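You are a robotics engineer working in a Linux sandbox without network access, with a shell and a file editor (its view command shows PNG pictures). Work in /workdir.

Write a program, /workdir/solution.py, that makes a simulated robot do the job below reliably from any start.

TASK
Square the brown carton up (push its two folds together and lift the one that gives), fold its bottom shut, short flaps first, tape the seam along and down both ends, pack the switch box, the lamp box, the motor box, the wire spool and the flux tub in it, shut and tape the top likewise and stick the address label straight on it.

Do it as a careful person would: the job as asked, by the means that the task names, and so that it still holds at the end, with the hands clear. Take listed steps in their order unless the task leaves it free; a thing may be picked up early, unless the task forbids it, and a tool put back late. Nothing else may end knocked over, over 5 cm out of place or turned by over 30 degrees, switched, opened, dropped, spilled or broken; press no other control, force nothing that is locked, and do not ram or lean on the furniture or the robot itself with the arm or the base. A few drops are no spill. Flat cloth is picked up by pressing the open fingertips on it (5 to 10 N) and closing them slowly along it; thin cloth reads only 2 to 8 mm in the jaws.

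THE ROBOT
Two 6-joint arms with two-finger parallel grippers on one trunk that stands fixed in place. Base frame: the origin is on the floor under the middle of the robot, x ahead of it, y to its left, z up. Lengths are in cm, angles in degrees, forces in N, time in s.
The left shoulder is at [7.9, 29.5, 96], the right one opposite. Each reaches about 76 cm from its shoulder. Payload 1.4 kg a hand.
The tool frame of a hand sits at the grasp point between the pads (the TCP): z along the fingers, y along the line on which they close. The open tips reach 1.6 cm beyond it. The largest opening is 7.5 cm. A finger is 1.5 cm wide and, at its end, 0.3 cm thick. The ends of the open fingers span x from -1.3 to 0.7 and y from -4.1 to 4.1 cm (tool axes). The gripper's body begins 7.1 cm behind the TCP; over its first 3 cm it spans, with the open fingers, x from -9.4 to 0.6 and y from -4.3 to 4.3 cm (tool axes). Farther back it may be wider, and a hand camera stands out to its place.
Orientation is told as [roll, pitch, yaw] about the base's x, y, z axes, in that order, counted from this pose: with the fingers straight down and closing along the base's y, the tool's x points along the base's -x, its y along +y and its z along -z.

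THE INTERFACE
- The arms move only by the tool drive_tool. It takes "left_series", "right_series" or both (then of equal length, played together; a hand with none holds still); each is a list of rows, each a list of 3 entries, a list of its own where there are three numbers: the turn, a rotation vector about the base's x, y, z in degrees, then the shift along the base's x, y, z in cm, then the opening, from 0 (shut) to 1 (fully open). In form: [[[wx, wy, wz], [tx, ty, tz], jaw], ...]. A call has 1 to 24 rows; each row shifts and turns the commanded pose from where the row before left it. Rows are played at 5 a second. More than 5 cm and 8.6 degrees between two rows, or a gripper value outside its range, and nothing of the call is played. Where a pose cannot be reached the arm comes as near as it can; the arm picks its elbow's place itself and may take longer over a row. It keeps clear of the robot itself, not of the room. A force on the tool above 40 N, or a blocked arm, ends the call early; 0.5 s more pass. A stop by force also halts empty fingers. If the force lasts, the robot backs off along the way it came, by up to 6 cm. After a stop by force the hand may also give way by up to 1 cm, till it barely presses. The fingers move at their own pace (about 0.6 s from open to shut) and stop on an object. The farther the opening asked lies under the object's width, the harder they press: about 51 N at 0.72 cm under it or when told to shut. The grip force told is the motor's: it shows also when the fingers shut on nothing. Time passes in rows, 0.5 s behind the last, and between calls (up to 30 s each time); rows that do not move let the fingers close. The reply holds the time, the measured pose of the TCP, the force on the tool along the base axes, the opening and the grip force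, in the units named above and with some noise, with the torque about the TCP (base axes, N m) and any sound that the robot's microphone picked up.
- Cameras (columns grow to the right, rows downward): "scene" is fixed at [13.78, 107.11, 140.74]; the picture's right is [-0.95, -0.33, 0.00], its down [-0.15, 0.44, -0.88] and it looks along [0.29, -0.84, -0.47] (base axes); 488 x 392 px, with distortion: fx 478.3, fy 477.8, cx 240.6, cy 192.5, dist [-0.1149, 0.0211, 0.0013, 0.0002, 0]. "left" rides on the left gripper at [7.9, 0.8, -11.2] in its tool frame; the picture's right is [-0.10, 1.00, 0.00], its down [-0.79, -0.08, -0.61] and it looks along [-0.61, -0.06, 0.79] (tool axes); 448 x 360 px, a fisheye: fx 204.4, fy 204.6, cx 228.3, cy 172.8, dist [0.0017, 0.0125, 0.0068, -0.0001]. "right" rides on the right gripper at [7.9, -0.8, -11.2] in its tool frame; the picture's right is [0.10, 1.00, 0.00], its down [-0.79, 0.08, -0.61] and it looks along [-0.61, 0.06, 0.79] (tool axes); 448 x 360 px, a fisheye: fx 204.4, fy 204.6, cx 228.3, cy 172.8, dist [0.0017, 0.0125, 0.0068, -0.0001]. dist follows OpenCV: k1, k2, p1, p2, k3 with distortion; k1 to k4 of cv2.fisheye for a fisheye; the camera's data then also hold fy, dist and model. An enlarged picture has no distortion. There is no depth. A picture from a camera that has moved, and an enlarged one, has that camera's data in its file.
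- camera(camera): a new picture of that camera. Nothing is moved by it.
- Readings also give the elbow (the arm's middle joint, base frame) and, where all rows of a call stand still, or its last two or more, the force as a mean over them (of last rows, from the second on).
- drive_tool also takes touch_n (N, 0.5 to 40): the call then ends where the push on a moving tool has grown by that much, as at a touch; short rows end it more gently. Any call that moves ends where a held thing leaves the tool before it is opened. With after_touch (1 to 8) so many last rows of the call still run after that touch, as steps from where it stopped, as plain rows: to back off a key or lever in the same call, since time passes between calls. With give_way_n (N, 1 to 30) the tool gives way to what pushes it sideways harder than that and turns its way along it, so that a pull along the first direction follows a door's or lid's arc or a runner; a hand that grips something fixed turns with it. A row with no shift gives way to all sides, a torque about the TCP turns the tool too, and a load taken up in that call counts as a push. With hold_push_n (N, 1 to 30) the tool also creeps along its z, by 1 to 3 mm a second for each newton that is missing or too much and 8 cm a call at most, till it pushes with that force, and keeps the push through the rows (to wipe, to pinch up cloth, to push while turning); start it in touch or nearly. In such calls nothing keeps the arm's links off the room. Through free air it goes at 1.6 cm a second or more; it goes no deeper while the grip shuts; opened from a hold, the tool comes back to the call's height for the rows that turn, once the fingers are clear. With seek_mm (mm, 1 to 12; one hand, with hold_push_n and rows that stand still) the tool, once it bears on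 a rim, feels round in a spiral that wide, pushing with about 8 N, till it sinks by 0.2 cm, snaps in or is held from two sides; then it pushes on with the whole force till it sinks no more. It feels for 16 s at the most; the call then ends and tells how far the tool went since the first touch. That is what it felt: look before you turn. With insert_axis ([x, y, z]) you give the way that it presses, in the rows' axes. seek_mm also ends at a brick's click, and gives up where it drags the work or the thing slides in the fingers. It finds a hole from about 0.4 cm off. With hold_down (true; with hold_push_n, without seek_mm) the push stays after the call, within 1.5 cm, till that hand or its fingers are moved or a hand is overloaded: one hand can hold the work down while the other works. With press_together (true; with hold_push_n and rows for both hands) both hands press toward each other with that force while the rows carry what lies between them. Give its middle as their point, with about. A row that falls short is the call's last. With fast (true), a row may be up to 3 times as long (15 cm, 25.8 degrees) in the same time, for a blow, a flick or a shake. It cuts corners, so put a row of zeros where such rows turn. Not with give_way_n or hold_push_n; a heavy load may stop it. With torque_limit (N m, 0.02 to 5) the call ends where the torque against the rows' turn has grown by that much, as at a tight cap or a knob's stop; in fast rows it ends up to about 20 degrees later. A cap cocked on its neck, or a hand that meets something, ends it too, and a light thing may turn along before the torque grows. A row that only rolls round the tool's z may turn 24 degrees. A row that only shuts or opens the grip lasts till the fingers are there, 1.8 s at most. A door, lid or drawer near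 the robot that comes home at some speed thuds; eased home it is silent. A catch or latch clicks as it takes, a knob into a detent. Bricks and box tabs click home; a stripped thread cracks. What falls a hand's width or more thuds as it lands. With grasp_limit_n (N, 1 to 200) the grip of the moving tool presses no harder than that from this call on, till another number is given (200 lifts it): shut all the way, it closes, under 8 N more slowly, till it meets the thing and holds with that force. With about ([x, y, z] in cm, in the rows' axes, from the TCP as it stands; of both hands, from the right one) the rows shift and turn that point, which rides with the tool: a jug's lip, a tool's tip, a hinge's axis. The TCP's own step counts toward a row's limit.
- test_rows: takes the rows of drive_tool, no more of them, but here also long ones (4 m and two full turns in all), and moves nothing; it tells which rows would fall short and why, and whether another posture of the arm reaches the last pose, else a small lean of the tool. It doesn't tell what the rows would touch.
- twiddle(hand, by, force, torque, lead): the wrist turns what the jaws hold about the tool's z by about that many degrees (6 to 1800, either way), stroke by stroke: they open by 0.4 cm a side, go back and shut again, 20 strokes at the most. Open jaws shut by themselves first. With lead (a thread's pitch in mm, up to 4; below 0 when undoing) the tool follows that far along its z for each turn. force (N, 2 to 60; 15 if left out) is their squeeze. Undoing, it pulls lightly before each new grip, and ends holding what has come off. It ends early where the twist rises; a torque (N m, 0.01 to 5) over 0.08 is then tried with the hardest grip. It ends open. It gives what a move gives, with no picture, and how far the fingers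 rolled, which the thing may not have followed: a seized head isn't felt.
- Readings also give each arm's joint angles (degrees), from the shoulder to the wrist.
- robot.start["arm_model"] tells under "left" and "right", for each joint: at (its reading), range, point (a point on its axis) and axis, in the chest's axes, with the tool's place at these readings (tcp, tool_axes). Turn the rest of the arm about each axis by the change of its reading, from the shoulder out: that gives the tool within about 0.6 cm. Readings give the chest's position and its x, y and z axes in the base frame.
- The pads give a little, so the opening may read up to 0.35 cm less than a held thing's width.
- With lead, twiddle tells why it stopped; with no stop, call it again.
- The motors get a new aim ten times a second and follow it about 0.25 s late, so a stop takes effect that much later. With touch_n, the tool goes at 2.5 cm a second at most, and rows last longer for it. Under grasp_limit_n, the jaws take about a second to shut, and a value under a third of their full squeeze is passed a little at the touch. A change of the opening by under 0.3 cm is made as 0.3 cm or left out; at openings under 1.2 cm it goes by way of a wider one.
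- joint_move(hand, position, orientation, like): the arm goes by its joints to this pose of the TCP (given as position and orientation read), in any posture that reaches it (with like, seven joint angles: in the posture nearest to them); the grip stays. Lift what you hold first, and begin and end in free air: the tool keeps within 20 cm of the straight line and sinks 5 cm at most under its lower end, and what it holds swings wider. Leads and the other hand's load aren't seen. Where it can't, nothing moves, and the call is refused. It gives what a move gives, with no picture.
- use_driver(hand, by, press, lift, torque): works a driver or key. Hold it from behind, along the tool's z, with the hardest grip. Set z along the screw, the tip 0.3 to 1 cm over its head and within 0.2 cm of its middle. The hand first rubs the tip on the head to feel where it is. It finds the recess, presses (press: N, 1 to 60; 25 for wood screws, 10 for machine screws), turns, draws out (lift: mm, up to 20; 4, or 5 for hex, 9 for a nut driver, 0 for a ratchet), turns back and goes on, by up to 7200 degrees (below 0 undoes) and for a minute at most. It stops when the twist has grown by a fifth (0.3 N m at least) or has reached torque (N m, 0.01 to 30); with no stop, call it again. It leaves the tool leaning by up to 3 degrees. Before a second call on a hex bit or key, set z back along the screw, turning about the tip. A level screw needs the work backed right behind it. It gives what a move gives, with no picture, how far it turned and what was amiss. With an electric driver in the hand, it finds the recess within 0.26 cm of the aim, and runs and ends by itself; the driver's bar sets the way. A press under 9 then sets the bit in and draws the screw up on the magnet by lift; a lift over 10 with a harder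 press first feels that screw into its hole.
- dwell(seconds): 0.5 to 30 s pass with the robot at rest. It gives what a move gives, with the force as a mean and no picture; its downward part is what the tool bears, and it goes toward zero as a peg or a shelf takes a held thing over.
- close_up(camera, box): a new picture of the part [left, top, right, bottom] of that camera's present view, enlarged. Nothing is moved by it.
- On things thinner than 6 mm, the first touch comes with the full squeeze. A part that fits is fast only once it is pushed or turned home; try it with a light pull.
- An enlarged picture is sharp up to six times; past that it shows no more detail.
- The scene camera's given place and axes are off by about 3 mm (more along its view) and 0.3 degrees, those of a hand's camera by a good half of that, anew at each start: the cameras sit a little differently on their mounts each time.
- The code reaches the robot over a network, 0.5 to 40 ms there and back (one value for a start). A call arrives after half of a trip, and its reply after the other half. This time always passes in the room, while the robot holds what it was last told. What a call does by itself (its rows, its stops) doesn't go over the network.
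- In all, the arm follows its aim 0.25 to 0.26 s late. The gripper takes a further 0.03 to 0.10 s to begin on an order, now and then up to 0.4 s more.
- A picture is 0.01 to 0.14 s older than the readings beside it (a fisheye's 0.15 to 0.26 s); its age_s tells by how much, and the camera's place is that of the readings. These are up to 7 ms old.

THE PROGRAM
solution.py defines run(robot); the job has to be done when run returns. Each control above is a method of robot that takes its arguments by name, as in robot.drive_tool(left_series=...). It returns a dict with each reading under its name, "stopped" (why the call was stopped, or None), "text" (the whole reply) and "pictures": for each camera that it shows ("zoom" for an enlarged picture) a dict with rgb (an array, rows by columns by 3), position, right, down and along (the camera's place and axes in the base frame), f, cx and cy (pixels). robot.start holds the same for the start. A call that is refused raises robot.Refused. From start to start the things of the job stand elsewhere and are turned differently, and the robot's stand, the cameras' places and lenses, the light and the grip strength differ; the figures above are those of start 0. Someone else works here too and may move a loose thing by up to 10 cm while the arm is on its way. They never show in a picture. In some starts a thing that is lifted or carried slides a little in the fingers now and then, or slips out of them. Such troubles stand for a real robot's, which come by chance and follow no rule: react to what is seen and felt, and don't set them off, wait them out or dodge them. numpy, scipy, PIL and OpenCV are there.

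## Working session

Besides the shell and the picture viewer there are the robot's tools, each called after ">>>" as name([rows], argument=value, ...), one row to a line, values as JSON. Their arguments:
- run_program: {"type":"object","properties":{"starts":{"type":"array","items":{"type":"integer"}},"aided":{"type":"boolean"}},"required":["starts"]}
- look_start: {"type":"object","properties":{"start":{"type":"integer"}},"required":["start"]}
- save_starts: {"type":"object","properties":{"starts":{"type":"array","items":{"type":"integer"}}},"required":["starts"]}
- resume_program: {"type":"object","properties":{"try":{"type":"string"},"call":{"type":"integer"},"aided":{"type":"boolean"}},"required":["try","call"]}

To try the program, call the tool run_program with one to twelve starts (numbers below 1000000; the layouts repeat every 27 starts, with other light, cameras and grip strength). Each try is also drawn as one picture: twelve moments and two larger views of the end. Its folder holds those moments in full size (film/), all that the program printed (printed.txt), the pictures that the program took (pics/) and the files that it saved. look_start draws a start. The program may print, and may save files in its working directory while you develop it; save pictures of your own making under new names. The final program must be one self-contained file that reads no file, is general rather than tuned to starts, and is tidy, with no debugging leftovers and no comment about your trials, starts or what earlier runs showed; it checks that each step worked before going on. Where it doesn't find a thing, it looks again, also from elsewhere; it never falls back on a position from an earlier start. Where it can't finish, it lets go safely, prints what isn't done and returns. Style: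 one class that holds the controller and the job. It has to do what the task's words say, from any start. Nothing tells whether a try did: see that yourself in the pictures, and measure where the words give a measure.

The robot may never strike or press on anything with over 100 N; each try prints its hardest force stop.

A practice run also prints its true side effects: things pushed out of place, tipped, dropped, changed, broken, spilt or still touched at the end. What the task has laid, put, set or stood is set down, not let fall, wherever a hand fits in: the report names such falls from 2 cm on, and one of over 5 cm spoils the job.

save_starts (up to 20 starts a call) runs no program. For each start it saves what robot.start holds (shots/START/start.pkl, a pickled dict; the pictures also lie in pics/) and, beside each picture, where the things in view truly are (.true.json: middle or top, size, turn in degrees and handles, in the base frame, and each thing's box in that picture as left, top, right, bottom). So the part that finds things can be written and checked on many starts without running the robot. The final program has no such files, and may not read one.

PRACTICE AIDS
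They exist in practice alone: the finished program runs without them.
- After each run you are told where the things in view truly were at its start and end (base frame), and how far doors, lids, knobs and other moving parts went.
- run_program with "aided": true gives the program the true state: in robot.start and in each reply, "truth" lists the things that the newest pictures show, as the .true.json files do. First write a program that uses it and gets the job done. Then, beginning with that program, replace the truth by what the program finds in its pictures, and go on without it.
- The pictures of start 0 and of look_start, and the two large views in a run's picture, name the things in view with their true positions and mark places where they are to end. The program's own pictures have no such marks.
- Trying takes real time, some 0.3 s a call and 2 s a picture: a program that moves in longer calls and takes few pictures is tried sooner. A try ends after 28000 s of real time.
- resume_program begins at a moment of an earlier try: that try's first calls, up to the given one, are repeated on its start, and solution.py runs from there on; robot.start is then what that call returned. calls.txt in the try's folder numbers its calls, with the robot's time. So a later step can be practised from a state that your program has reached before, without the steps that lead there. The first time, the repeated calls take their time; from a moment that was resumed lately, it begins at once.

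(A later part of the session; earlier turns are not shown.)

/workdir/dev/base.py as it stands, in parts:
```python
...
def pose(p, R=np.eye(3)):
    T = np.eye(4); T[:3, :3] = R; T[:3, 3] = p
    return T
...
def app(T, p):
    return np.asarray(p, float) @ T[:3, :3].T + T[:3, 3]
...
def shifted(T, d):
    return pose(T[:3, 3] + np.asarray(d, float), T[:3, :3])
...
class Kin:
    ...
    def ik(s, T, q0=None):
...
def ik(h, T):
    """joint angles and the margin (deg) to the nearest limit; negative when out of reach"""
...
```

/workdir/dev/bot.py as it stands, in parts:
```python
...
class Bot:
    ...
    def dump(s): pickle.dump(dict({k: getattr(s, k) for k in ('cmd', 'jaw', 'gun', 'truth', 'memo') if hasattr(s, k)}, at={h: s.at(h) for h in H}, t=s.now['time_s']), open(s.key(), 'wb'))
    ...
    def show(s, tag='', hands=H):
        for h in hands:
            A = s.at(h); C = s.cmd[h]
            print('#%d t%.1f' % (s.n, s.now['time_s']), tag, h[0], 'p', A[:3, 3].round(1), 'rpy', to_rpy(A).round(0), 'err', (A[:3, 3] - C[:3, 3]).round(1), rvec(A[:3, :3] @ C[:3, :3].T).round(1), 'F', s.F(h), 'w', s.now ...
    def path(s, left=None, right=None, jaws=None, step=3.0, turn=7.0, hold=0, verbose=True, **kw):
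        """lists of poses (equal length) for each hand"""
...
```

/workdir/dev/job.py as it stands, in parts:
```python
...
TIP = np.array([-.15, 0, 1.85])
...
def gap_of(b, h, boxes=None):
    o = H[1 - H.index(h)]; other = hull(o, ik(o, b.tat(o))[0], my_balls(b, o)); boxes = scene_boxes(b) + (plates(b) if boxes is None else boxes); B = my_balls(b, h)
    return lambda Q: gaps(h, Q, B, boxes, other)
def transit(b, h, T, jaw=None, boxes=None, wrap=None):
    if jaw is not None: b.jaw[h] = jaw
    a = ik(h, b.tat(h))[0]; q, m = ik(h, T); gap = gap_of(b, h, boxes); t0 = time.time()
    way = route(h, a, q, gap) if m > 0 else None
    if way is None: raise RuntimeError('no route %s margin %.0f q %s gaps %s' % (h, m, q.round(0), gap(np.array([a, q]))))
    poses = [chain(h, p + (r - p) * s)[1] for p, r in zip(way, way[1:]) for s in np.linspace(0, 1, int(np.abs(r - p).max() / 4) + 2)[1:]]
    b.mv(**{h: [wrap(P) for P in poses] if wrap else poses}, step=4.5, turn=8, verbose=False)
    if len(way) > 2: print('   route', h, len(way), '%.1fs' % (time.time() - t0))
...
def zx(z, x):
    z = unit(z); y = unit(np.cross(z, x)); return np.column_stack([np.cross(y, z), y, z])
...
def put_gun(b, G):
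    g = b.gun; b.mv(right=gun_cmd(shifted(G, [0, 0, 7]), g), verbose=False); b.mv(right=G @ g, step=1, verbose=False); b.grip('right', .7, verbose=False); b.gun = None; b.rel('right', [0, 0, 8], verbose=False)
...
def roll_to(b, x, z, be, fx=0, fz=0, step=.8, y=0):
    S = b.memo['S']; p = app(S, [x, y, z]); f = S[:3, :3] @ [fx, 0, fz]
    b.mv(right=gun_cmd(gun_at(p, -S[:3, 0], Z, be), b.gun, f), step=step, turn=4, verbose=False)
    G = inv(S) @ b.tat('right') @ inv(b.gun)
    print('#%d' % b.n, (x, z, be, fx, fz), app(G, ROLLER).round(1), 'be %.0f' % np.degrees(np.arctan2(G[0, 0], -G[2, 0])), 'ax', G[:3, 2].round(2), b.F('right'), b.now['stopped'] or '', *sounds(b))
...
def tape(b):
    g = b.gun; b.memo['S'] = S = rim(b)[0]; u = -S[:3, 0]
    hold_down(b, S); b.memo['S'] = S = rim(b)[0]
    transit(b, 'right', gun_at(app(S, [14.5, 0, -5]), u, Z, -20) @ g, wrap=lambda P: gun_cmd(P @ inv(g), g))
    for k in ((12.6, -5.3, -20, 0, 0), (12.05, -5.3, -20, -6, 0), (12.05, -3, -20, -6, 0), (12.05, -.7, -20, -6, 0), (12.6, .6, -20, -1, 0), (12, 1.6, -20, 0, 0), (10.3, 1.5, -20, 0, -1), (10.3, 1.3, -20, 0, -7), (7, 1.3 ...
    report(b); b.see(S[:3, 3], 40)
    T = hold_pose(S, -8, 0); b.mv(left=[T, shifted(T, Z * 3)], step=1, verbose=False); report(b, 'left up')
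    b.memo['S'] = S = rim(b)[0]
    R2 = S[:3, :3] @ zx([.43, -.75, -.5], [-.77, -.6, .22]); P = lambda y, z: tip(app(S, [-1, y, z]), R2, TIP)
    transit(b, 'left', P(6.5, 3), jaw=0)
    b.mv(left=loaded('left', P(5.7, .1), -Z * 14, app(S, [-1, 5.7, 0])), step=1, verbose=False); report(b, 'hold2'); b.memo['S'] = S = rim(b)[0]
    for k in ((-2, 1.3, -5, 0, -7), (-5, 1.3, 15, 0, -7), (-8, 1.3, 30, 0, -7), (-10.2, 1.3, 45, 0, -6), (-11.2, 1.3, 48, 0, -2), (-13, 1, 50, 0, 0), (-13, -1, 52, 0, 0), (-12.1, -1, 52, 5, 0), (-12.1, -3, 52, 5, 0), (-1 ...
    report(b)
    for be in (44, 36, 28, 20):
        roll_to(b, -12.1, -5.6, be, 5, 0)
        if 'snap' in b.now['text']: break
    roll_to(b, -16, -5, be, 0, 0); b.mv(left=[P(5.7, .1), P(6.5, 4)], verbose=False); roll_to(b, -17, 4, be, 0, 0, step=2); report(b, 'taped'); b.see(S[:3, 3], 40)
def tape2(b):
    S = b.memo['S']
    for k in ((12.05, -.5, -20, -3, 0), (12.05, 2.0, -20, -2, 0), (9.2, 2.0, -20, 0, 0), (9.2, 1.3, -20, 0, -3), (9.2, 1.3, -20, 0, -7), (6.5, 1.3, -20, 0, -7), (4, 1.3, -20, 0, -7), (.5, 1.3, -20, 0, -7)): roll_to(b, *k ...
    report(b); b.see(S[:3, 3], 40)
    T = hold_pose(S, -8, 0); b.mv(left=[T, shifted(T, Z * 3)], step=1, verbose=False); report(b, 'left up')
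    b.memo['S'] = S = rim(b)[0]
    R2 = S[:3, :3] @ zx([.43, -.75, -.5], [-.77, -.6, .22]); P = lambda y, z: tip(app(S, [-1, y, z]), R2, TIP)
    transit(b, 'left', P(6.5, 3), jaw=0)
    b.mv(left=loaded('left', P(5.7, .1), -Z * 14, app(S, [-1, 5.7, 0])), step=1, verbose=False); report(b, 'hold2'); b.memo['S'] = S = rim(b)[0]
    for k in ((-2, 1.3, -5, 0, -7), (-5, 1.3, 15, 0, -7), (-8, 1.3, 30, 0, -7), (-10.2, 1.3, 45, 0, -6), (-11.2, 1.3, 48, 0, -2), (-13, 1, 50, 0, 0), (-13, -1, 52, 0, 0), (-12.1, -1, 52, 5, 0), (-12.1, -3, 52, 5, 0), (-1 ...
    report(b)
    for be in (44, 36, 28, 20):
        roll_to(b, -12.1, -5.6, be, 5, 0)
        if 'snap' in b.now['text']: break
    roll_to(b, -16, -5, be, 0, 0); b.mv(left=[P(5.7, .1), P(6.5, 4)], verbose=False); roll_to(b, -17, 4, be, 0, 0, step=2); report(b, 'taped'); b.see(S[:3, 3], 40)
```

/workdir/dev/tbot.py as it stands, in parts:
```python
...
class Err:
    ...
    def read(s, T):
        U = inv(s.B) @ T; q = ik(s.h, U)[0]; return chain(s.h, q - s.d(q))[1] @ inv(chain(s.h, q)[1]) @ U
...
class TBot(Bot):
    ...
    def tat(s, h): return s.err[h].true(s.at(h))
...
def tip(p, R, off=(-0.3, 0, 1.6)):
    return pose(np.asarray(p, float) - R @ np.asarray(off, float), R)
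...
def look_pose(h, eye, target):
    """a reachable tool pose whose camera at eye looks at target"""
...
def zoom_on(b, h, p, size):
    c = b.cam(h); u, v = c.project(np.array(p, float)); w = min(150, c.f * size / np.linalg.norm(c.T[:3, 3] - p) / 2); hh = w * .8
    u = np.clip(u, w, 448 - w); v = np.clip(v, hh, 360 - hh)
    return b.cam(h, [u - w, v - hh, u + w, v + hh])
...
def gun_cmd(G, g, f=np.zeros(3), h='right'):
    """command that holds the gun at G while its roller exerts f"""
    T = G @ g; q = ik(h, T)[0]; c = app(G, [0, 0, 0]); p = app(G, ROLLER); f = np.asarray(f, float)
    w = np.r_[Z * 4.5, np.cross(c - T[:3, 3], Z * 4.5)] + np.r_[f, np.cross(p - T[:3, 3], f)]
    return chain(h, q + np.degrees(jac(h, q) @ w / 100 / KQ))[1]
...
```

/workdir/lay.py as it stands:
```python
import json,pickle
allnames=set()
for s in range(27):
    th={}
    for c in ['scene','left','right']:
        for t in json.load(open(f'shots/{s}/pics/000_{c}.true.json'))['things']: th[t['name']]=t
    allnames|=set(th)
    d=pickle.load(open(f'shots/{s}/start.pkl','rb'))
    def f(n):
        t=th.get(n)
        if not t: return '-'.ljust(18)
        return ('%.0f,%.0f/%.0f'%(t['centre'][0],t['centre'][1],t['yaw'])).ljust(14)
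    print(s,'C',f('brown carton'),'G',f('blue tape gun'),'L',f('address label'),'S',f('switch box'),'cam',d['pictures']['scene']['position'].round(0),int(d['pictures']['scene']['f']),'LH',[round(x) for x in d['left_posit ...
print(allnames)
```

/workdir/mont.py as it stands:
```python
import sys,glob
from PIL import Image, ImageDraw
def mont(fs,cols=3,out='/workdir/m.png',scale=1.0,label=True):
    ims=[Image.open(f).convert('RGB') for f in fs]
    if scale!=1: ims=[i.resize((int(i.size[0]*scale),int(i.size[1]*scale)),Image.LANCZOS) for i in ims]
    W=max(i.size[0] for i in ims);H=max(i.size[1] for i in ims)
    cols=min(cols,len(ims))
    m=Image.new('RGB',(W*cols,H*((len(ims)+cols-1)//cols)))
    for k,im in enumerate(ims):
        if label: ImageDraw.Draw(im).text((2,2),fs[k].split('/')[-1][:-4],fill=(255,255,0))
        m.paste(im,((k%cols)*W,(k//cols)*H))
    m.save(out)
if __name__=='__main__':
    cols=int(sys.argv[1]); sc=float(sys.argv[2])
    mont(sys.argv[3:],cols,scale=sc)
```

```bash
cd /workdir; python3 - <<'E'
s=open('dev/job.py').read()
i=s.index('def tape2')
t=s[i:].replace("R2 = S[:3, :3] @ zx([.43, -.75, -.5], [-.77, -.6, .22]); P = lambda y, z: tip(app(S, [-1, y, z]), R2, TIP)","R2 = S[:3, :3] @ zx([.35, -.65, -.67], [-.32, .59, -.74]); P = lambda y, z: tip(app(S, [-1, y, z]), R2, TIP)\n    print('gaps', gap_of(b, 'left', [])(ik('left', P(5.7, .5))[0]))").replace("P(5.7, .1)","P(5.7, .5)").replace("for k in ((-2, 1.3, -5, 0, -7), (-5, 1.3, 15, 0, -7), (-8, 1.3, 30, 0, -7), (-10.2, 1.3, 45, 0, -6), (-11.2, 1.3, 48, 0, -2), (-13, 1, 50, 0, 0), (-13, -1, 52, 0, 0), (-12.1, -1, 52, 5, 0), (-12.1, -3, 52, 5, 0), (-12.1, -5.6, 52, 5, 0)): roll_to(b, *k)","for k in ((-2, 1.3, -5, 0, -7), (-5, 1.3, 15, 0, -7), (-8, 1.3, 30, 0, -7), (-10.2, 1.3, 45, 0, -6),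 (-11.2, 1.3, 48, 0, -2), (-13, 1, 50, 0, 0), (-13, -1, 52, 0, 0), (-12.1, -1, 52, 5, 0), (-12.1, -3, 52, 5, 0), (-12.1, -5.6, 52, 5, 0)): roll_to(b, *k); print('        gap', gap_of(b, 'right', [])(ik('right', b.tat('right'))[0]))").replace("roll_to(b, -16, -5, be, 0, 0)","roll_to(b, -12.3, -5.6, be, 0, 0); roll_to(b, -16, -5.6, be, 0, 0)")
open('dev/job.py','w').write(s[:i]+t)
E
cat > solution.py <<'E'
import sys; sys.path.insert(0,'/workdir/dev')
from pack import *
def run(robot):
    b=TBot(robot,1); b.pic('scene')
    tape2(b); b.dump()
E
cat dev/plan.py dev/box.py dev/pack.py; cat runs/027_start1/solution.py; python3 lay.py
```

```text
from base import *
def spin(k, deg):
    """stack of rotations about the base axis k"""
    a = np.radians(np.asarray(deg, float)); R = np.zeros(a.shape + (3, 3)); i, j = (k + 1) % 3, (k + 2) % 3
    R[..., k, k] = 1; R[..., i, i] = R[..., j, j] = np.cos(a); R[..., j, i] = np.sin(a); R[..., i, j] = -np.sin(a)
    return R
def links(h, Q):
    sg = SIDE[h]; Q = np.asarray(Q, float); Rb = spin(2, -sg * Q[..., 0])
    P0 = np.array([6, 30 * sg, 96.0]) + 2 * Rb[..., 0]
    P1 = P0 + L1 * (Rb @ spin(1, Q[..., 1]))[..., 2]
    P2 = P1 + L2 * (Rb @ spin(1, Q[..., 1] + Q[..., 2] - BEND))[..., 2]
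    Rd = Rb @ spin(1, Q[..., 1] + Q[..., 2] + Q[..., 3]); P3 = P2 + L3 * Rd[..., 2]
    R = Rd @ spin(0, -sg * (Q[..., 4] - 90)) @ spin(2, -sg * Q[..., 5])
    return P0, P1, P2, P3, Rd, R
def hand_balls(h, w):
    B = []
    for s in (-1, 1):
        for x, z, r in ((.2, 1.55, .3), (-.5, 1.55, .3), (.2, .6, .35), (-1.4, .6, .35), (.2, -.6, .45), (-1.2, -.6, .45), (-2.5, -.6, .45), (0, -2, .65), (-1.8, -2, .65), (-3.4, -2, .65),
                        (-.3, -3.6, .95), (-2.7, -3.6, .95), (-4.7, -3.6, .95), (-.5, -5.3, 1.2), (-3.3, -5.3, 1.2), (-6, -5.3, 1.2), (-9, -6.2, 1.2)):
            B.append((x, s * (w / 2 + r * .8), z, r))
    B += [(x, y, -7.5, 1.35) for x in (-8.3, -5.7, -3.1, -.6) for y in (-3.15, 0, 3.15)] + [(-4.4, 0, z, 3) for z in (-10.5, -13.5, -16.6)]
    return np.array(B + [(8.6, .8 * SIDE[h], -12, 1.8)] + [(x, .5 * SIDE[h], -12, .8) for x in (.5, 2.3, 4.1, 5.9)])
def hull(h, Q, balls):
    """centres (..., n, 3) and radii of the balls that cover the arm and the hand"""
    P0, P1, P2, P3, Rd, R = links(h, Q)
    hand = P3[..., None, :] + (balls[:, :3] - WRIST) @ np.swapaxes(R, -1, -2)
    arm = [P3 - 4.6 * Rd[..., 0], (P2 + P3) / 2] + [P2 + (P1 - P2) * s for s in np.linspace(0, 1, 7)] + [P1 + (P0 - P1) * s for s in np.linspace(.2, 1, 5)]
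    return np.concatenate([hand, np.stack(arm, -2)], -2), np.r_[balls[:, 3], 3.6, 3.3, 3.6, [3.3] * 5, 4.8, [3.6] * 4, 4.5]
def box_gap(P, T, half):
    d = np.abs(app(inv(T), P)) - half
    return np.linalg.norm(np.maximum(d, 0), axis=-1) + np.minimum(d.max(-1), 0)
FIXED = [(pose([1, 0, 83]), np.array([13.5, 48, 3])), (pose([-7, 0, 120]), np.array([3, 3, 40])), (pose([70, 0, 70]), np.array([50, 100, 4]))]
def gaps(h, Q, balls, boxes, other=None):
    P, r = hull(h, Q, balls); n = len(balls)
    g = np.min([(box_gap(P, T, half) - r).min(-1) for T, half in boxes], 0)
    g = np.minimum(g, (np.linalg.norm(P[..., :n, None, :] - P[..., None, -5:, :], axis=-1) - r[:n, None] - r[-5:]).min((-1, -2)) + 1)
    if other is not None:
        big = r > .6; O, ro = other; O = O[ro > .6]; ro = ro[ro > .6]
        g = np.minimum(g, (np.linalg.norm(P[..., big, None, :] - O, axis=-1) - r[big, None] - ro).min((-1, -2)) - 1)
    return g
def route(h, a, b, gap, want=2.5, seed=0):
    """joint path from a to b that keeps clear, or None"""
    rng = np.random.default_rng(seed); ga, gb = gap(np.array([a, b])); weight = np.array([1, 1, .8, .45, .4, .25])
    def line(p, q): return p + (q - p) * np.linspace(0, 1, int(np.abs((q - p) * weight).max() / 1.5) + 2)[:, None]
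    def clear(p, q):
        Q = line(p, q); far = lambda e: np.linalg.norm((Q - e) * weight, axis=1)
        need = np.minimum(want, np.minimum(ga - .35 + .12 * far(a), gb - .35 + .12 * far(b)))
        return (gap(Q[::4]) >= need[::4]).all() and (gap(Q) >= need).all()
    if clear(a, b): return [a, b]
    trees = [[(a, None)], [(b, None)]]
    for n in range(500):
        mine, theirs = trees[n % 2], trees[1 - n % 2]; s = rng.random()
        q = np.clip(a + (b - a) * s + [0, -8, 0, 0, 0, 0] + rng.normal(size=6) * [10, 14, 16, 16, 14, 14] * (1 + n / 200), LIM[:, 0] + 5, LIM[:, 1] - 5)
        near = lambda tree: sorted(tree, key=lambda k: np.linalg.norm((k[0] - q) * weight))
        k = near(mine)[0]; d = np.linalg.norm((q - k[0]) * weight); q = k[0] + (q - k[0]) * min(1, rng.uniform(6, 25) / d)
        if not clear(k[0], q): continue
        mine.append((q, k))
        for m in near(theirs)[:2]:
            if clear(q, m[0]):
                def back(k): return [] if k is None else back(k[1]) + [k[0]]
                way = back(mine[-1]) + back(m)[::-1]; way = way[::-1] if n % 2 else way; i = 0
                while i < len(way) - 2:
                    j = next(j for j in range(len(way) - 1, i, -1) if j == i + 1 or clear(way[i], way[j])); way = way[:i + 1] + way[j:]; i += 1
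                return way
    return None
def angles(h, p, R):
    """joint angles for stacks of tool places, and the margin to the nearest limit"""
    sg = SIDE[h]; W = p + R @ WRIST - [6, 30 * sg, 96.0]; az = np.degrees(np.arctan2(W[..., 1], W[..., 0])); M = spin(2, -az) @ R
    pitch = np.arctan2(M[..., 0, 2], M[..., 2, 2]); pitch = np.where(pitch < -1, pitch + 2 * np.pi, pitch)
    r = np.hypot(W[..., 0], W[..., 1]) - 2 - L3 * np.sin(pitch); z = W[..., 2] - L3 * np.cos(pitch); D = np.hypot(r, z)
    e = np.arccos(np.clip((D * D - L1 * L1 - L2 * L2) / (2 * L1 * L2), -1, 1)); a = np.arctan2(r, z) - np.arctan2(L2 * np.sin(e), L1 + L2 * np.cos(e))
    Q = np.stack([-sg * az, np.degrees(a), np.degrees(e) + BEND, np.degrees(pitch - a - e) - BEND, 90 + sg * np.degrees(np.arcsin(np.clip(M[..., 1, 2], -1, 1))), -sg * np.degrees(np.arctan2(M[..., 1, 0], M[..., 1, 1]))], -1)
    return Q, np.minimum(np.minimum(Q - LIM[:, 0], LIM[:, 1] - Q).min(-1), 4 * (L1 + L2 - D))
def leanings(most=60, step=10):
    t = np.arange(-most, most + 1, step); a, b, c = [v.ravel() for v in np.meshgrid(t, t, np.arange(-180, 180, 15))]; k = np.hypot(a, b) <= most
    return Rot.from_rotvec(np.radians(np.c_[a, b, 0 * a][k])).as_matrix() @ spin(2, c[k]) @ R0
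LEANINGS = leanings()
def choose(h, points, gap, like=None, Rs=LEANINGS, off=np.array([-.15, 0, 1.85])):
    """the orientation that serves best at all these fingertip places; gap: list of functions"""
    Q, m = angles(h, np.asarray(points)[:, None] - Rs @ off, Rs); m = m.min(0); k = np.flatnonzero(m > 4)
    if not len(k): raise RuntimeError('no pose')
    g = np.min([f(q[k]) for f, q in zip(gap, Q)], 0); s = np.minimum(m[k], 25) / 10 + np.minimum(g, 2) * 2 + np.minimum(g, 4) * .2 + (like(Rs[k]) if like else 0)
    i = s.argmax(); print('   choose', h, to_rpy(Rs[k[i]]).round(0), 'z', Rs[k[i]][:, 2].round(2), 'margin %.0f gap %.1f' % (m[k[i]], g[i]))
    return Rs[k[i]]
from plan import *
TIP = np.array([-.15, 0, 1.85])
OUT = {'L': -X, 'R': X, 'N': -Y, 'F': Y}
def hinge(S, k):
    n = OUT[k]; p = n * (10.67 if k in 'LR' else 7.67) - Z * (.4 if k in 'LR' else 0)
    return S @ pose(p, np.column_stack([np.cross(n, Z), n, Z]))
def flap_point(S, k, a, r, out=0., along=0.):
    return app(hinge(S, k) @ pose([0, 0, 0], rot(X, a)), [along, .5 + out, r])
def shell(S, ang, depth=18.7):
    out = []
    for k in 'LRNF':
        W = hinge(S, k); hl = 7.85 if k in 'LR' else 10.85
        out += [(W @ pose(-Z * depth / 2), np.array([hl, .18, depth / 2])), (W @ pose([0, 0, 0], rot(X, ang.get(k, 0))) @ pose(Z * 3.75), np.array([hl - .5, .18, 3.75]))]
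    return out
from job import *
ITEMS = {'switch box': ((7, 3.6, 2.4), (-5.6, 2.9), -3), 'wire spool': ((4.6, 4.6, 2.8), (-4.2, -2.8), 0), 'flux tub': ((3.8, 3.8, 3.8), (.6, 2.7), 8), 'lamp box': ((6, 3.8, 2.6), (6.4, 2.8), 33), 'motor box': ((5.6, 4, 3.4), (2.8, -2.8), 20)}
def solid(S, ang):
    out = []
    for k in 'LRNF':
        W = hinge(S, k); hl = 7.85 if k in 'LR' else 10.85
        out += [(W @ pose([0, 9.82, -10]), np.array([30, 10, 10])), (W @ pose([0, 0, 0], rot(X, ang.get(k, 0))) @ pose([0, 4.82, 3.75]), np.array([hl - .5, 5, 3.75]))]
    return out
def stances(yaws, pitches, rolls):
    O = np.array(np.meshgrid(yaws, pitches, rolls)).reshape(3, -1).T
    return O, spin(2, O[:, 0]) @ spin(1, -O[:, 1]) @ spin(0, O[:, 2]) @ R0
def item_box(b, n):
    t = b.truth[n]; return pose(t['centre'], rot(Z, t['yaw'])), np.array(ITEMS[n][0]) / 2
def plan_pick(b, n):
    size, slot, t0 = ITEMS[n]; T, half = item_box(b, n); yaw = b.truth[n]['yaw']; rnd = size[0] == size[1]
    others = [item_box(b, k) for k in ITEMS if k != n and k not in b.memo.get('packed', {})]; p = T[:3, 3] + Z * (half[2] - 1.6); best = None
    for yaws, w, cost in ([(np.arange(-120, 121, 10), size[1], 0)] if rnd else [([yaw, yaw + 180], size[1], 0)] + [([yaw + 90, yaw - 90], size[0], 1.)] * (size[0] < 6.3)):
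        O, Rs = stances(yaws, np.arange(-10, 46, 5), np.arange(-20, 21, 5)); Q, m = angles('left', p - Rs @ TIP, Rs); m = np.minimum(m, angles('left', p + Z * 5 - Rs @ TIP, Rs)[1]); k = np.flatnonzero(m > 4)
        if not len(k): continue
        jaw = min(w + 2.2, 7.5); g = gaps('left', Q[k], hand_balls('left', jaw), FIXED + others + shell(b.memo['S'], {'L': -40, 'R': -40}, 11.1))
        s = np.minimum(m[k], 20) / 15 + np.minimum(g, .6) * 4 - np.abs(O[k, 1] - t0) / 15 - np.abs(O[k, 2]) / 8 - cost; i = s.argmax()
        if best is None or s[i] > best[0]: best = (s[i], O[k[i]], Rs[k[i]], w, jaw, m[k[i]], g[i])
    print('pick', n, best[1], 'w', best[3], 'margin %.0f gap %.1f' % best[5:]); return p, best[1], best[2], best[3], best[4]
def plan_place(b, n, t, w):
    size, slot, t0 = ITEMS[n]; S = b.memo['S']; rnd = size[0] == size[1]; half = np.array([size[0] + size[1] - w, w, size[2]]) / 2; yaw = np.degrees(np.arctan2(S[1, 0], S[0, 0]))
    O, Rs = stances(yaw + np.arange(-30, 31, 10) * (1 if rnd else .33), t + np.arange(-15, 16, 5), np.arange(-8, 9, 4))
    Ri = Rs @ (spin(1, -t) @ R0).T; c = app(S, [*slot, 0]); c = np.c_[np.tile(c[:2], (len(O), 1)), 74.75 + np.abs(Ri[:, 2]) @ half]
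    p = c + Ri[:, :, 2] * (half[2] - 1.6); Q, m = angles('left', p + Z * .2 - Rs @ TIP, Rs); g = gaps('left', Q, hand_balls('left', w + .8), solid(S, {'L': -40, 'R': -40}))
    s = np.minimum(m, 15) / 10 + np.minimum(g, 1.3) * 3 - np.abs(O[:, 1] - t) / 15 - np.abs(O[:, 2]) / 15 - (0 if rnd else np.abs(O[:, 0] - yaw) / 20); i = s.argmax()
    print('place', n, O[i] - [yaw, 0, 0], 'margin %.0f gap %.1f tip z %.1f' % (m[i], g[i], p[i, 2])); return p[i], O[i], Rs[i]
def way_in(b, p, O, w):
    S = b.memo['S']; yaw = np.degrees(np.arctan2(S[1, 0], S[0, 0])); l = app(inv(S), p); out = []; B = hand_balls('left', w + .8); bx = solid(S, {'L': -40, 'R': -40}); last = np.array([l[0], l[1], O[1]]); txt = ''
    for z in (p[2] + 3.5, p[2] + 7, p[2] + 11, p[2] + 15, 96.5):
        G = np.array(np.meshgrid(np.arange(-3, 3.1, 1) * (z > p[2] + 4) + last[0], [last[1], last[1] * .6] if z > p[2] + 4 else [last[1]], np.arange(0, 11, 2.5) + last[2])).reshape(3, -1).T
        Rs = spin(2, O[0]) @ spin(1, -G[:, 2]) @ spin(0, O[2]) @ R0; P = app(S, np.c_[G[:, :2], 0 * G[:, 0]]); P[:, 2] = z
        Q, m = angles('left', P - Rs @ TIP, Rs); g = gaps('left', Q, B, bx)
        s = np.minimum(m, 12) / 3 + np.minimum(g, 2) * 2 - np.abs(G - last) @ [.15, .1, .03] - np.maximum(np.abs(G[:, 0]) - 6, 0); i = s.argmax(); last = G[i]; out.append(tip(P[i], Rs[i], TIP)); txt += ' %s m%.0f g%.1f' % (G[i].round(1), m[i], g[i])
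    print('    ', txt); return out[::-1]
def pack(b, n):
    h = 'left'; S = b.memo['S']; packed = b.memo.setdefault('packed', {}); bx = shell(S, {'L': -40, 'R': -40}, 11.1)
    p, O, R, w, jaw = plan_pick(b, n); T = tip(p, R, TIP); q, O2, R2 = plan_place(b, n, O[1], w); way = way_in(b, q, O2, w)
    transit(b, h, shifted(T, Z * 5), jaw=jaw / 7.5, boxes=bx); b.mv(left=T, step=1.5, verbose=False); settle(b, h, T, tol=.25, n=1)
    b.grip(h, 0, grasp_limit_n=20, verbose=False); b.mv(left=shifted(T, Z * 5), step=1.5); print('   ', b.truth[n])
    big = [(pose([0, 0, 2]) @ K, hf + [0, 0, 2]) for K, hf in bx]
    b.jaw[h] = 0; transit(b, h, way[0], boxes=big)
    P = tip(q, R2, TIP); b.mv(left=way[1:] + [shifted(P, Z * 1)], step=2, verbose=False); report(b, 'in')
    b.mv(left=shifted(P, Z * .1), step=.5, hold=1); print('   ', b.truth[n]); b.cam(h)
    b.grip(h, (w + 1.) / 7.5, verbose=False); b.mv(left=way[::-1], step=2, verbose=False); b.cam(h); report(b, 'out'); packed[n] = 1
    t = b.truth[n]; print('   placed', app(inv(S), t['centre']).round(1), t['yaw'], t['tilt'])
import sys; sys.path.insert(0,'/workdir/dev')
from tbot import *
def ang(b):
    t={t['name']:t for t in b.now['truth']}; w=[180-v['now'] if 'back' in k else v['now'] for k,v in t.items() if 'wall' in k]
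    return '%.1f/%s'%(w[0] if w else -1,t.get('brown carton',{}).get('tilt'))
def run(robot):
    b=TBot(robot,1); b.see([42,8,76],50)
    gL,wL,gR,wR=26,0,22,1.5
    p,yaw=b.T('brown carton'); K=pose([p[0],p[1],74],rot(Z,yaw)); k=lambda *a: app(K,a)
    RL=rpy(-gL,0,yaw+90); RR=rpy(gR,0,yaw+90); oL=(-.15,-wL/2-.15,1.85); oR=(-.15,wR/2+.15,1.85)
    b.mv(left=tip(k(-11.8,0,4),RL,oL),right=tip(k(26.8,0,4),RR,oR),jaws={'left':wL/7.5,'right':wR/7.5},verbose=False)
    b.mv(left=[tip(k(-11.8,0,-.7),RL,oL),tip(k(-9.8,0,-.7),RL,oL)],right=[tip(k(26.8,0,-.5),RR,oR),tip(k(24.6,0,-.5),RR,oR)],step=.5,hold=1,verbose=False)
    PL=app(b.tat('left'),oL); PR=app(b.tat('right'),oR); e=K[:3,0]
    def push(F,th):
        t=np.radians(th); sh=e*np.clip((th-30)/60,0,1)*6; A=PL+sh; C=PR+sh-e*15*(1-np.cos(t))+Z*15*np.sin(t); u=unit(A+Z*.3-C)
        RL=rpy(-gL-np.clip(th-60,0,60)*.55,0,yaw+90); RR=rpy(gR+min(th,90)*.3,-min(th,90)*.15,yaw+90)
        b.mv(left=loaded('left',tip(A,RL,oL),-u*F*[1,1,0]-Z*(3+.1*F),A),right=loaded('right',tip(C,RR,oR),u*F-Z*2*(th==0),C),step=.8,hold=0,verbose=False)
        print(F,th,ang(b),(app(b.tat('left'),oL)-A).round(1),(app(b.tat('right'),oR)-C).round(1),b.F('left'),b.F('right'),b.now['stopped'] or '')
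    for F,th in ((8,0),(20,0),(20,6),(20,10),(18,15),(15,22),(12,30),(9,45),(7,60),(6,75),(5,90),(4,105),(5,118)): push(F,th)
    b.rel('left',[0,14,0],verbose=False); b.rel('left',[0,5,12],verbose=False); print(ang(b))
    def over(th,F=5):
        t=np.radians(th); C=PR+e*6-e*15*(1-np.cos(t))+Z*15*np.sin(t); RR=rpy(49-(th-118)*.3,-14,yaw+90)
        b.mv(right=loaded('right',tip(C,RR,oR),-Z*F,C),step=1.2,verbose=False); print(th,ang(b),(app(b.tat('right'),oR)-C).round(1),b.F('right'),b.now['stopped'] or '')
    for th in (128,138,148): over(th)
    b.see([42,8,76],50)
    for th in (135,120,105,95): over(th,0)
    b.rel('right',[0,-8,3],verbose=False); print(ang(b))
    for i in range(1): b.take(robot.dwell(seconds=5)); walls(b)
    b.cam('right'); b.see([42,8,76],50)
0 C 52,1/-116      G -                  L 52,-51/-97     S 53,26/-85      cam [ 14. 107. 141.] 478 LH [32, 23, 96] RH [27, -6, 99]
1 C 52,16/-91      G 52,-18/11      L 60,-36/-87     S 49,40/-82      cam [ 39.  94. 127.] 396 LH [25, 30, 101] RH [27, 1, 96]
2 C 46,21/-77      G 48,-14/0       L 49,-31/-85     S 42,47/110      cam [-20.  74. 109.] 478 LH [27, 41, 99] RH [27, 4, 96]
3 C 51,15/-77      G 48,-19/13      L 49,-37/-108    S 49,41/-85      cam [-31. 115. 117.] 478 LH [18, 53, 101] RH [27, 0, 96]
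4 C 43,7/-98       G -                  L 47,-45/-87     S 41,32/-86      cam [  5.  91. 107.] 478 LH [20, 52, 96] RH [27, -2, 96]
5 C 41,3/8         G -                  L 49,-49/-75     S 44,30/-84      cam [ -0.  34. 218.] 478 LH [28, 57, 96] RH [27, -6, 96]
6 C 50,11/-59      G 52,-26/1       L 47,-42/-119    S 49,37/-95      cam [-43. 109. 122.] 478 LH [24, 60, 96] RH [27, -2, 96]
7 C 39,4/-106      G -                  L 48,-52/-92     S 38,26/-87      cam [-22. 161. 132.] 478 LH [22, 50, 100] RH [27, -6, 96]
8 C 40,19/-78      G 38,-14/-4      L 41,-38/-69     S 39,41/-87      cam [-21. 120. 131.] 478 LH [33, 36, 101] RH [27, 3, 96]
9 C 52,11/-93      G 55,-22/-3      L 54,-43/-57     S 54,36/-87      cam [ -9.  88. 109.] 478 LH [20, 52, 99] RH [27, -2, 99]
10 C 53,18/-102     G 54,-16/8       L 58,-36/-71     S 50,41/-85      cam [  0. 128. 128.] 478 LH [18, 53, 102] RH [27, 0, 96]
11 C 52,18/-100     G 53,-16/5       L 50,-39/-68     S 49,41/-84      cam [-15. 125. 120.] 478 LH [17, 54, 98] RH [27, 1, 96]
12 C 48,16/-91      G 49,-17/1       L 58,-34/-87     S 50,40/-87      cam [ -1. 116. 138.] 478 LH [29, 34, 98] RH [27, 1, 96]
13 C 54,24/-96      G 52,-12/8       L 54,-32/-70     S 54,46/-89      cam [ 11. 129. 140.] 478 LH [16, 54, 99] RH [27, 5, 98]
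14 C 41,13/-93      G 40,-22/0       L 42,-44/-65     S 40,36/-87      cam [-31. 106. 136.] 478 LH [31, 34, 96] RH [31, -37, 95]
15 C 53,16/-87      G 53,-16/4       L 52,-38/-73     S 43,42/174      cam [  9.  90. 125.] 478 LH [29, 36, 99] RH [27, -2, 96]
16 C -                  G 50,-27/2       L 55,-42/-103    S 48,36/-81      cam [-132.  109.  179.] 478 LH [20, 52, 100] RH [27, 0, 96]
17 C 40,13/-90      G 40,-21/4       L 45,-40/-118    S 40,36/-87      cam [-35. 149. 127.] 478 LH [29, 38, 96] RH [27, 2, 96]
18 C 53,15/-100     G -                  L 57,-41/-101    S 53,36/-87      cam [  7.  78. 122.] 478 LH [32, 31, 96] RH [27, -1, 96]
19 C -                  G 42,-16/0       L 48,-33/-90     S 44,40/-87      cam [ 25.   0. 179.] 407 LH [34, 42, 96] RH [27, 2, 96]
20 C 42,6/-92       G -                  L 44,-46/-113    S 44,30/-87      cam [-10.  88. 111.] 478 LH [26, 59, 96] RH [27, -5, 96]
21 C 53,24/-74      G 48,-11/7       L 55,-30/-109    S 43,50/2        cam [ 21. 106. 120.] 446 LH [19, 63, 96] RH [27, 3, 96]
22 C 52,16/-88      G 55,-18/7       L 64,-36/-100    S 54,40/-87      cam [  3.  85. 105.] 474 LH [28, 34, 102] RH [27, 0, 96]
23 C 48,24/-90      G 52,-11/17      L 60,-30/-123    S 50,46/-87      cam [ 30. 110. 117.] 478 LH [19, 62, 96] RH [27, 4, 96]
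24 C 53,18/-95      G 49,-19/1       L 61,-37/-85     S 48,42/-91      cam [-19.  88. 113.] 478 LH [21, 62, 96] RH [27, 2, 96]
25 C 47,22/-90      G 48,-11/4       L 48,-34/-64     S 46,45/-73      cam [-46. 100. 143.] 478 LH [19, 63, 96] RH [27, 1, 96]
26 C 53,13/-100     G 50,-22/14      L 59,-40/-93     S 46,37/-82      cam [ 25. 108. 109.] 441 LH [23, 60, 96] RH [27, -3, 96]
{'brown carton left bottom flap', 'brown carton', 'address label', 'switch box', 'label feeder', 'lamp box', 'brown carton back wall', 'brown carton left wall', 'wire spool', 'brown carton left top flap', 'order tray', 'motor box', 'orange t-shirt', 'brown carton back bottom flap', 'brown carton inside', 'brown carton back top flap', 'brown carton front top flap', 'brown carton right bottom flap', 'flux tub', 'brown carton front bottom flap', 'blue tape gun'}
```

>>> resume_program(try="068_start1", call=409, aided=true)

```text
start 1: the program ran to its end; ended at 696 s after 30 calls; force stops 0; side effects: parcel goods was pushed out of place; parcel gun is still touched; picture: runs/072_start1/film.png
truly, at the start (base frame, cm): brown carton middle [52.3, 15.6, 74.2], turned -91.0 degrees; switch box middle [48.6, 40.3, 75.6], turned -82.0 degrees; brown carton inside top [47.3, 15.6, 81.8], turned -91.0 degrees; lamp box middle [56.7, 44.7, 75.7], turned 7.0 degrees; motor box middle [56.8, 37.1, 76.1], turned 2.0 degrees; wire spool middle [40.8, 43.7, 75.8], turned 95.0 degrees; flux tub middle [41.6, 35.7, 76.3], turned -85.0 degrees; address label middle [60.3, -36.1, 81.5], turned -87.0 degrees; brown carton back bottom flap middle [42.8, 0.7, 75.1], turned to 0.0 degrees (shut 90.0, open 0.0); brown carton front bottom flap middle [42.9, 15.7, 74.2], turned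 to 0.0 degrees (shut 90.0, open 0.0); brown carton left bottom flap middle [43.3, 18.7, 74.8], turned to 0.0 degrees (shut 90.0, open 0.0); brown carton back wall middle [52.1, 0.6, 75.1], turned to 178.0 degrees (shut 90.0, open 0.0); brown carton left wall middle [52.3, 18.6, 74.8], turned to 2.0 degrees (shut 90.0, open 0.0); order tray middle [49.1, 40.3, 74.6], turned -85.0 degrees; blue tape gun middle [51.7, -18.1, 76.9], turned 11.0 degrees; brown carton back top flap middle [61.5, 0.5, 75.1], turned to 0.0 degrees (shut 90.0, open 0.0)
truly, at the end (base frame, cm): brown carton middle [48.5, 8.6, 79.7], turned -39.0 degrees; address label middle [60.3, -36.1, 81.5], turned -87.0 degrees; brown carton front top flap middle [46.2, 5.6, 85.3], turned to 90.3 degrees (shut 90.0, open 0.0); blue tape gun middle [26.3, 14.4, 97.4], turned -46.0 degrees; brown carton left top flap middle [38.5, 6.8, 84.8], turned to 91.0 degrees (shut 90.0, open 0.0); brown carton back top flap middle [41.5, -0.5, 85.3], turned to 90.3 degrees (shut 90.0, open 0.0); brown carton left wall middle [35.4, 9.2, 79.7], turned to 89.4 degrees (shut 90.0, open 0.0); brown carton front bottom flap middle [46.2, 5.6, 74.2], turned to 90.0 degrees (shut 90.0, open 0.0); brown carton back wall middle [39.1, -3.5, 79.7], turned to 90.6 degrees (shut 90.0, open 0.0); carton leaflet middle [83.6, 8.2, 87.3], turned -95.0 degrees
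truly, parts that move: brown carton back bottom flap turns from 90 (shut) to 0 (open) degrees: 0 at the start, 0 to 0 on the way, 0 at the end; brown carton front bottom flap turns from 90 (shut) to 0 (open) degrees: 0 at the start, 0 to 90 on the way, 90 at the end; brown carton left bottom flap turns from 90 (shut) to 0 (open) degrees: 0 at the start, 0 to 0 on the way, 0 at the end; brown carton back wall turns from 90 (shut) to 0 (open) degrees: 178 at the start, 90.6 to 178 on the way, 90.6 at the end; brown carton left wall turns from 90 (shut) to 0 (open) degrees: 2 at the start, 2 to 89.4 on the way, 89.4 at the end; brown carton back top flap turns from 90 (shut) to 0 (open) degrees: 0 at the start, 0 to 90.4 on the way, 90.3 at the end; brown carton left top flap turns from 90 (shut) to 0 (open) degrees: 91 at the start, 91 to 91.2 on the way, 91 at the end; brown carton front top flap turns from 90 (shut) to 0 (open) degrees: 90.4 at the start, 90.3 to 90.4 on the way, 90.3 at the end
) [7.9 0.7 1.5] be -18 ax [-0.02 -1.   -0.02] [5.9 0.1 2.3]  heard: rip
#8 (4, 1.3, -20, 0, -7) [5.8 0.7 1.5] be -17 ax [-0.02 -1.   -0.02] [6. 1. 3.]  heard: rip
#9 (0.5, 1.3, -20, 0, -7) [2.3 0.7 1.5] be -18 ax [-0.02 -1.   -0.02] [2.7 0.5 2.3]  heard: rip
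#9  [43.8  2.5 79.7] x[ 0.78 -0.62 -0.  ] z[0. 0. 1.] w89 bt=90 ft=90 lt=91 rt=91  heard: rip
#12 left up [43.8  2.6 79.7] x[ 0.78 -0.62 -0.  ] z[-0. -0.  1.] w89 bt=90 fb=90 ft=90 lt=91 rt=91 
gaps 3.578581935858793
   route left 3 9.7s
#14 hold2 [43.8  2.6 79.7] x[ 0.78 -0.62 -0.  ] z[-0. -0.  1.] w89 bt=90 fb=90 ft=90 lt=91 rt=91 
#15 (-2, 1.3, -5, 0, -7) [-0.9  0.5  1.5] be -4 ax [-0.01 -1.   -0.02] [3.2 0.8 2.7]  heard: rip, rip
        gap 2.7123731339041974
#16 (-5, 1.3, 15, 0, -7) [-4.1  0.4  1.5] be 16 ax [-0.01 -1.   -0.01] [ 1.7 -0.9  3.7]  heard: rip, rip
        gap 0.40124469876025803
#17 (-8, 1.3, 30, 0, -7) [-7.3 -0.   1.5] be 31 ax [-0.01 -1.   -0.  ] [1.1 0.8 1.9]  heard: rip
        gap 0.8088168966814577
#18 (-10.2, 1.3, 45, 0, -6) [-9.8 -0.2  1.5] be 45 ax [-0.01 -1.   -0.  ] [0.5 3.1 2.3]  heard: rip, rip
        gap 0.8536142356711349
#19 (-11.2, 1.3, 48, 0, -2) [-11.7  -0.1   0.9] be 47 ax [ 0. -1. -0.] [-1.3 -1.5 -3. ] 
        gap -0.13379882086447248
#20 (-13, 1, 50, 0, 0) [-12.8  -0.2   0.7] be 49 ax [-0.01 -1.    0.  ] [-0.7 -6.7 -3.5] 
        gap -1.6487222856842876
#21 (-13, -1, 52, 0, 0) [-13.3   0.3  -0.8] be 51 ax [-0.   -1.   -0.01] [ 1.4  3.2 -2.5] 
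        gap -1.3287396589919296
#22 (-12.1, -1, 52, 5, 0) [-11.8  -0.2  -0.9] be 52 ax [-0.01 -1.   -0.  ] [-5.3  5.5 -3. ]  heard: rip
        gap -0.41901583172572865
#23 (-12.1, -3, 52, 5, 0) [-11.8  -0.   -2.2] be 52 ax [-0.01 -1.   -0.01] [-4.3  2.3 -2.2]  heard: rip
        gap 0.5023873586115681
#24 (-12.1, -5.6, 52, 5, 0) [-11.8   0.1  -5. ] be 52 ax [-0.01 -1.   -0.01] [-4.   2.3 -2.6]  heard: rip
        gap 1.3912750956041262
#24  [43.8  2.6 79.7] x[ 0.78 -0.62  0.  ] z[-0. -0.  1.] w89 bt=90 fb=90 ft=90 lt=91 rt=91  heard: rip
#25 (-12.1, -5.6, 44, 5, 0) [-11.8   0.1  -5.4] be 44 ax [-0.02 -1.   -0.01] [-4.9  7.1 -5.6]  heard: snap, rip
#26 (-12.3, -5.6, 44, 0, 0) [-12.5   0.   -5.7] be 43 ax [-0.   -1.   -0.01] [ 1.6 -0.7 -4.7] 
#27 (-16, -5.6, 44, 0, 0) [-16.3   0.3  -5.5] be 43 ax [ 0.   -1.   -0.02] [ 0.1 -3.  -3.6] 
#29 (-17, 4, 44, 0, 0) [-13.9  -3.8  -0.2] be 50 ax [-0.03 -0.99  0.16] [  1.6  -4.1 -12.8] 
#29 taped [43.8  2.6 79.7] x[ 0.78 -0.62  0.  ] z[-0. -0.  1.] w89 bt=90 fb=90 ft=90 lt=91 rt=91
```

View /workdir/runs/072_start1/film.png

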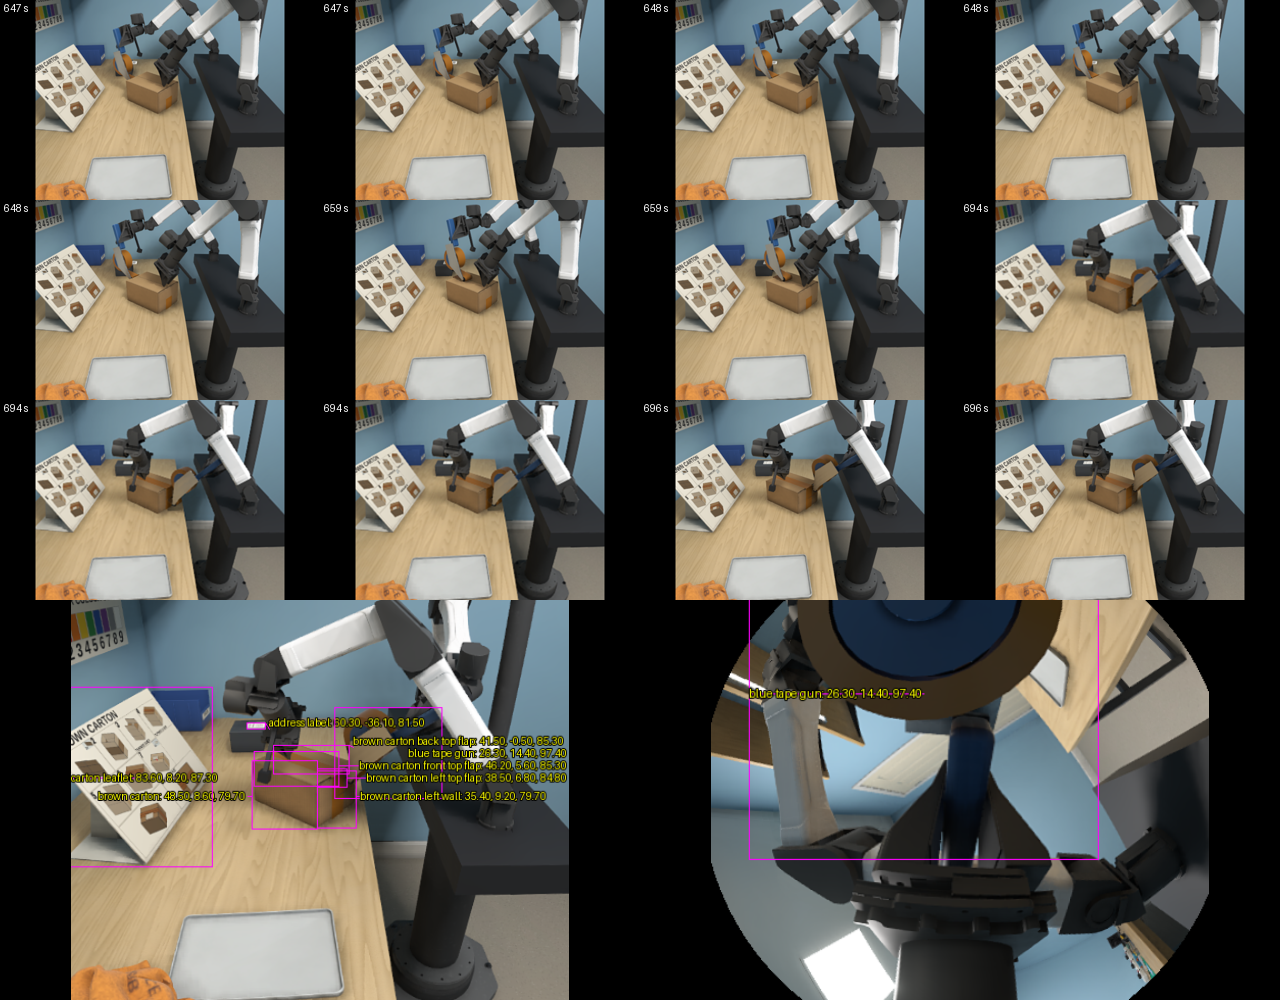

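```bash
cd /workdir; tail -8 runs/072_start1/calls.txt | cut -c1-150; cat > solution.py <<'E'
import sys; sys.path.insert(0,'/workdir/dev')
from pack import *
def run(robot):
    b=TBot(robot,1); b.pic('scene'); S=b.memo['S']
    transit(b,'left',pose([42,32,98],rpy(0,-25,0)),jaw=0); b.show()
    roll_to(b,-17,4,44,0,0,step=2)
    g=b.gun; G=pose([39,-30,76.9],rot(Z,-75))
    transit(b,'right',shifted(G,Z*7)@g,wrap=lambda P: gun_cmd(P@inv(g),g)); put_gun(b,G); b.show()
    p=np.array([60.3,-36.1,81.5])
    for eye in ([42,-36,92],[52,-20,84]):
        transit(b,'right',look_pose('right',np.array(eye,float),p),jaw=1); zoom_on(b,'right',p,20)
    print(b.truth['address label'],b.truth['label feeder'])
    b.dump()
E
```

```text
432 686.9 s drive_tool
433 688.2 s drive_tool
434 689.6 s drive_tool
435 691.1 s drive_tool
436 692.6 s drive_tool
437 694.2 s drive_tool
438 695.7 s drive_tool
439 695.8 s close_up
```

>>> resume_program(try="072_start1", call=437, aided=true)

```text
start 1: the program ran to its end; ended at 721 s after 14 calls; force stops 0; side effects: parcel goods was pushed out of place; picture: runs/073_start1/film.png
truly, at the start (base frame, cm): brown carton middle [52.3, 15.6, 74.2], turned -91.0 degrees; switch box middle [48.6, 40.3, 75.6], turned -82.0 degrees; brown carton inside top [47.3, 15.6, 81.8], turned -91.0 degrees; lamp box middle [56.7, 44.7, 75.7], turned 7.0 degrees; motor box middle [56.8, 37.1, 76.1], turned 2.0 degrees; wire spool middle [40.8, 43.7, 75.8], turned 95.0 degrees; flux tub middle [41.6, 35.7, 76.3], turned -85.0 degrees; address label middle [60.3, -36.1, 81.5], turned -87.0 degrees; brown carton back bottom flap middle [42.8, 0.7, 75.1], turned to 0.0 degrees (shut 90.0, open 0.0); brown carton front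 bottom flap middle [42.9, 15.7, 74.2], turned to 0.0 degrees (shut 90.0, open 0.0); brown carton left bottom flap middle [43.3, 18.7, 74.8], turned to 0.0 degrees (shut 90.0, open 0.0); brown carton back wall middle [52.1, 0.6, 75.1], turned to 178.0 degrees (shut 90.0, open 0.0); brown carton left wall middle [52.3, 18.6, 74.8], turned to 2.0 degrees (shut 90.0, open 0.0); order tray middle [49.1, 40.3, 74.6], turned -85.0 degrees; blue tape gun middle [51.7, -18.1, 76.9], turned 11.0 degrees; brown carton back top flap middle [61.5, 0.5, 75.1], turned to 0.0 degrees (shut 90.0, open 0.0)
truly, at the end (base frame, cm): brown carton middle [48.5, 8.6, 79.7], turned -39.0 degrees; address label middle [60.3, -36.1, 81.5], turned -87.0 degrees; label feeder middle [64.1, -35.9, 77.7], turned -87.0 degrees; blue tape gun middle [38.5, -30.7, 76.9], turned -75.0 degrees; brown carton left top flap middle [38.5, 6.8, 84.8], turned to 91.0 degrees (shut 90.0, open 0.0); brown carton front top flap middle [46.2, 5.6, 85.3], turned to 90.3 degrees (shut 90.0, open 0.0); brown carton left wall middle [35.4, 9.2, 79.7], turned to 89.4 degrees (shut 90.0, open 0.0); order tray middle [49.2, 51.7, 74.6], turned -84.0 degrees; brown carton back top flap middle [41.5, -0.5, 85.3], turned to 90.3 degrees (shut 90.0, open 0.0); brown carton back wall middle [39.1, -3.5, 79.7], turned to 90.6 degrees (shut 90.0, open 0.0); tape measure middle [100.0, -43.0, 77.3], turned -70.0 degrees
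truly, parts that move: brown carton back bottom flap turns from 90 (shut) to 0 (open) degrees: 0 at the start, 0 to 0 on the way, 0 at the end; brown carton front bottom flap turns from 90 (shut) to 0 (open) degrees: 0 at the start, 0 to 0 on the way, 0 at the end; brown carton left bottom flap turns from 90 (shut) to 0 (open) degrees: 0 at the start, 0 to 0 on the way, 0 at the end; brown carton back wall turns from 90 (shut) to 0 (open) degrees: 178 at the start, 90.6 to 178 on the way, 90.6 at the end; brown carton left wall turns from 90 (shut) to 0 (open) degrees: 2 at the start, 2 to 89.4 on the way, 89.4 at the end; brown carton back top flap turns from 90 (shut) to 0 (open) degrees: 0 at the start, 0 to 90.4 on the way, 90.3 at the end; brown carton left top flap turns from 90 (shut) to 0 (open) degrees: 91 at the start, 91 to 91.2 on the way, 91 at the end; brown carton front top flap turns from 90 (shut) to 0 (open) degrees: 90.4 at the start, 90.3 to 90.4 on the way, 90.3 at the end
STATE nearest 1 0.051231056256167924
#2 t699  l [41.8 31.8 98. ] [  0. -25.  -0.] e [-0.1 -0.2 -0. ] [ 0.  0. -0.] F [6.5 0.5 2. ] w 0.0 
#2 t699  r [22.5 20.  96.7] [-87. -47. 136.] e [-0.2 -0.5 -3. ] [-3.  2.  0.] F [ 0.  -1.5 -3.1] w 2.17 
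#3 (-17, 4, 44, 0, 0) [-17.2   0.3   3.7] be 43 ax [-0.   -1.   -0.01] [ 0.3 -3.5 -5.6]  heard: snap
   route right 3 7.1s
#8 t711  l [41.8 31.9 97.9] [  0. -25.  -0.] e [-0.2 -0.1 -0.1] [ 0.  0. -0.] F [1.2 0.6 0.2] w 0.0 
#8 t711  r [ 36.  -24.9  84.2] [ -0.   5. 105.] e [ 0.1 -0.2 -0.2] [-0.  0. -0.] F [ 2.8  1.3 -0.9] w 5.28 
   route right 3 4.5s
{'name': 'address label', 'centre': [60.3, -36.1, 81.5], 'size': [5.6, 9.0, 0.0], 'yaw': -87.0, 'tilt': 0, 'foot_top_z': [81.4, 81.6]} {'name': 'label feeder', 'centre': [64.1, -35.9, 77.7], 'size': [12.0, 11.8, 7.5], 'yaw': -87.0, 'tilt': 0, 'foot_top_z': [74.0, 81.5]}
```

```bash
cd /workdir; ls runs/073_start1/pics/*.png; python3 mont.py 2 1.3 runs/073_start1/pics/*right*.png runs/073_start1/pics/*zoom*.png
```

```text
runs/073_start1/pics/523_scene.png
runs/073_start1/pics/532_right.png
runs/073_start1/pics/533_zoom.png
runs/073_start1/pics/535_right.png
runs/073_start1/pics/536_zoom.png
```

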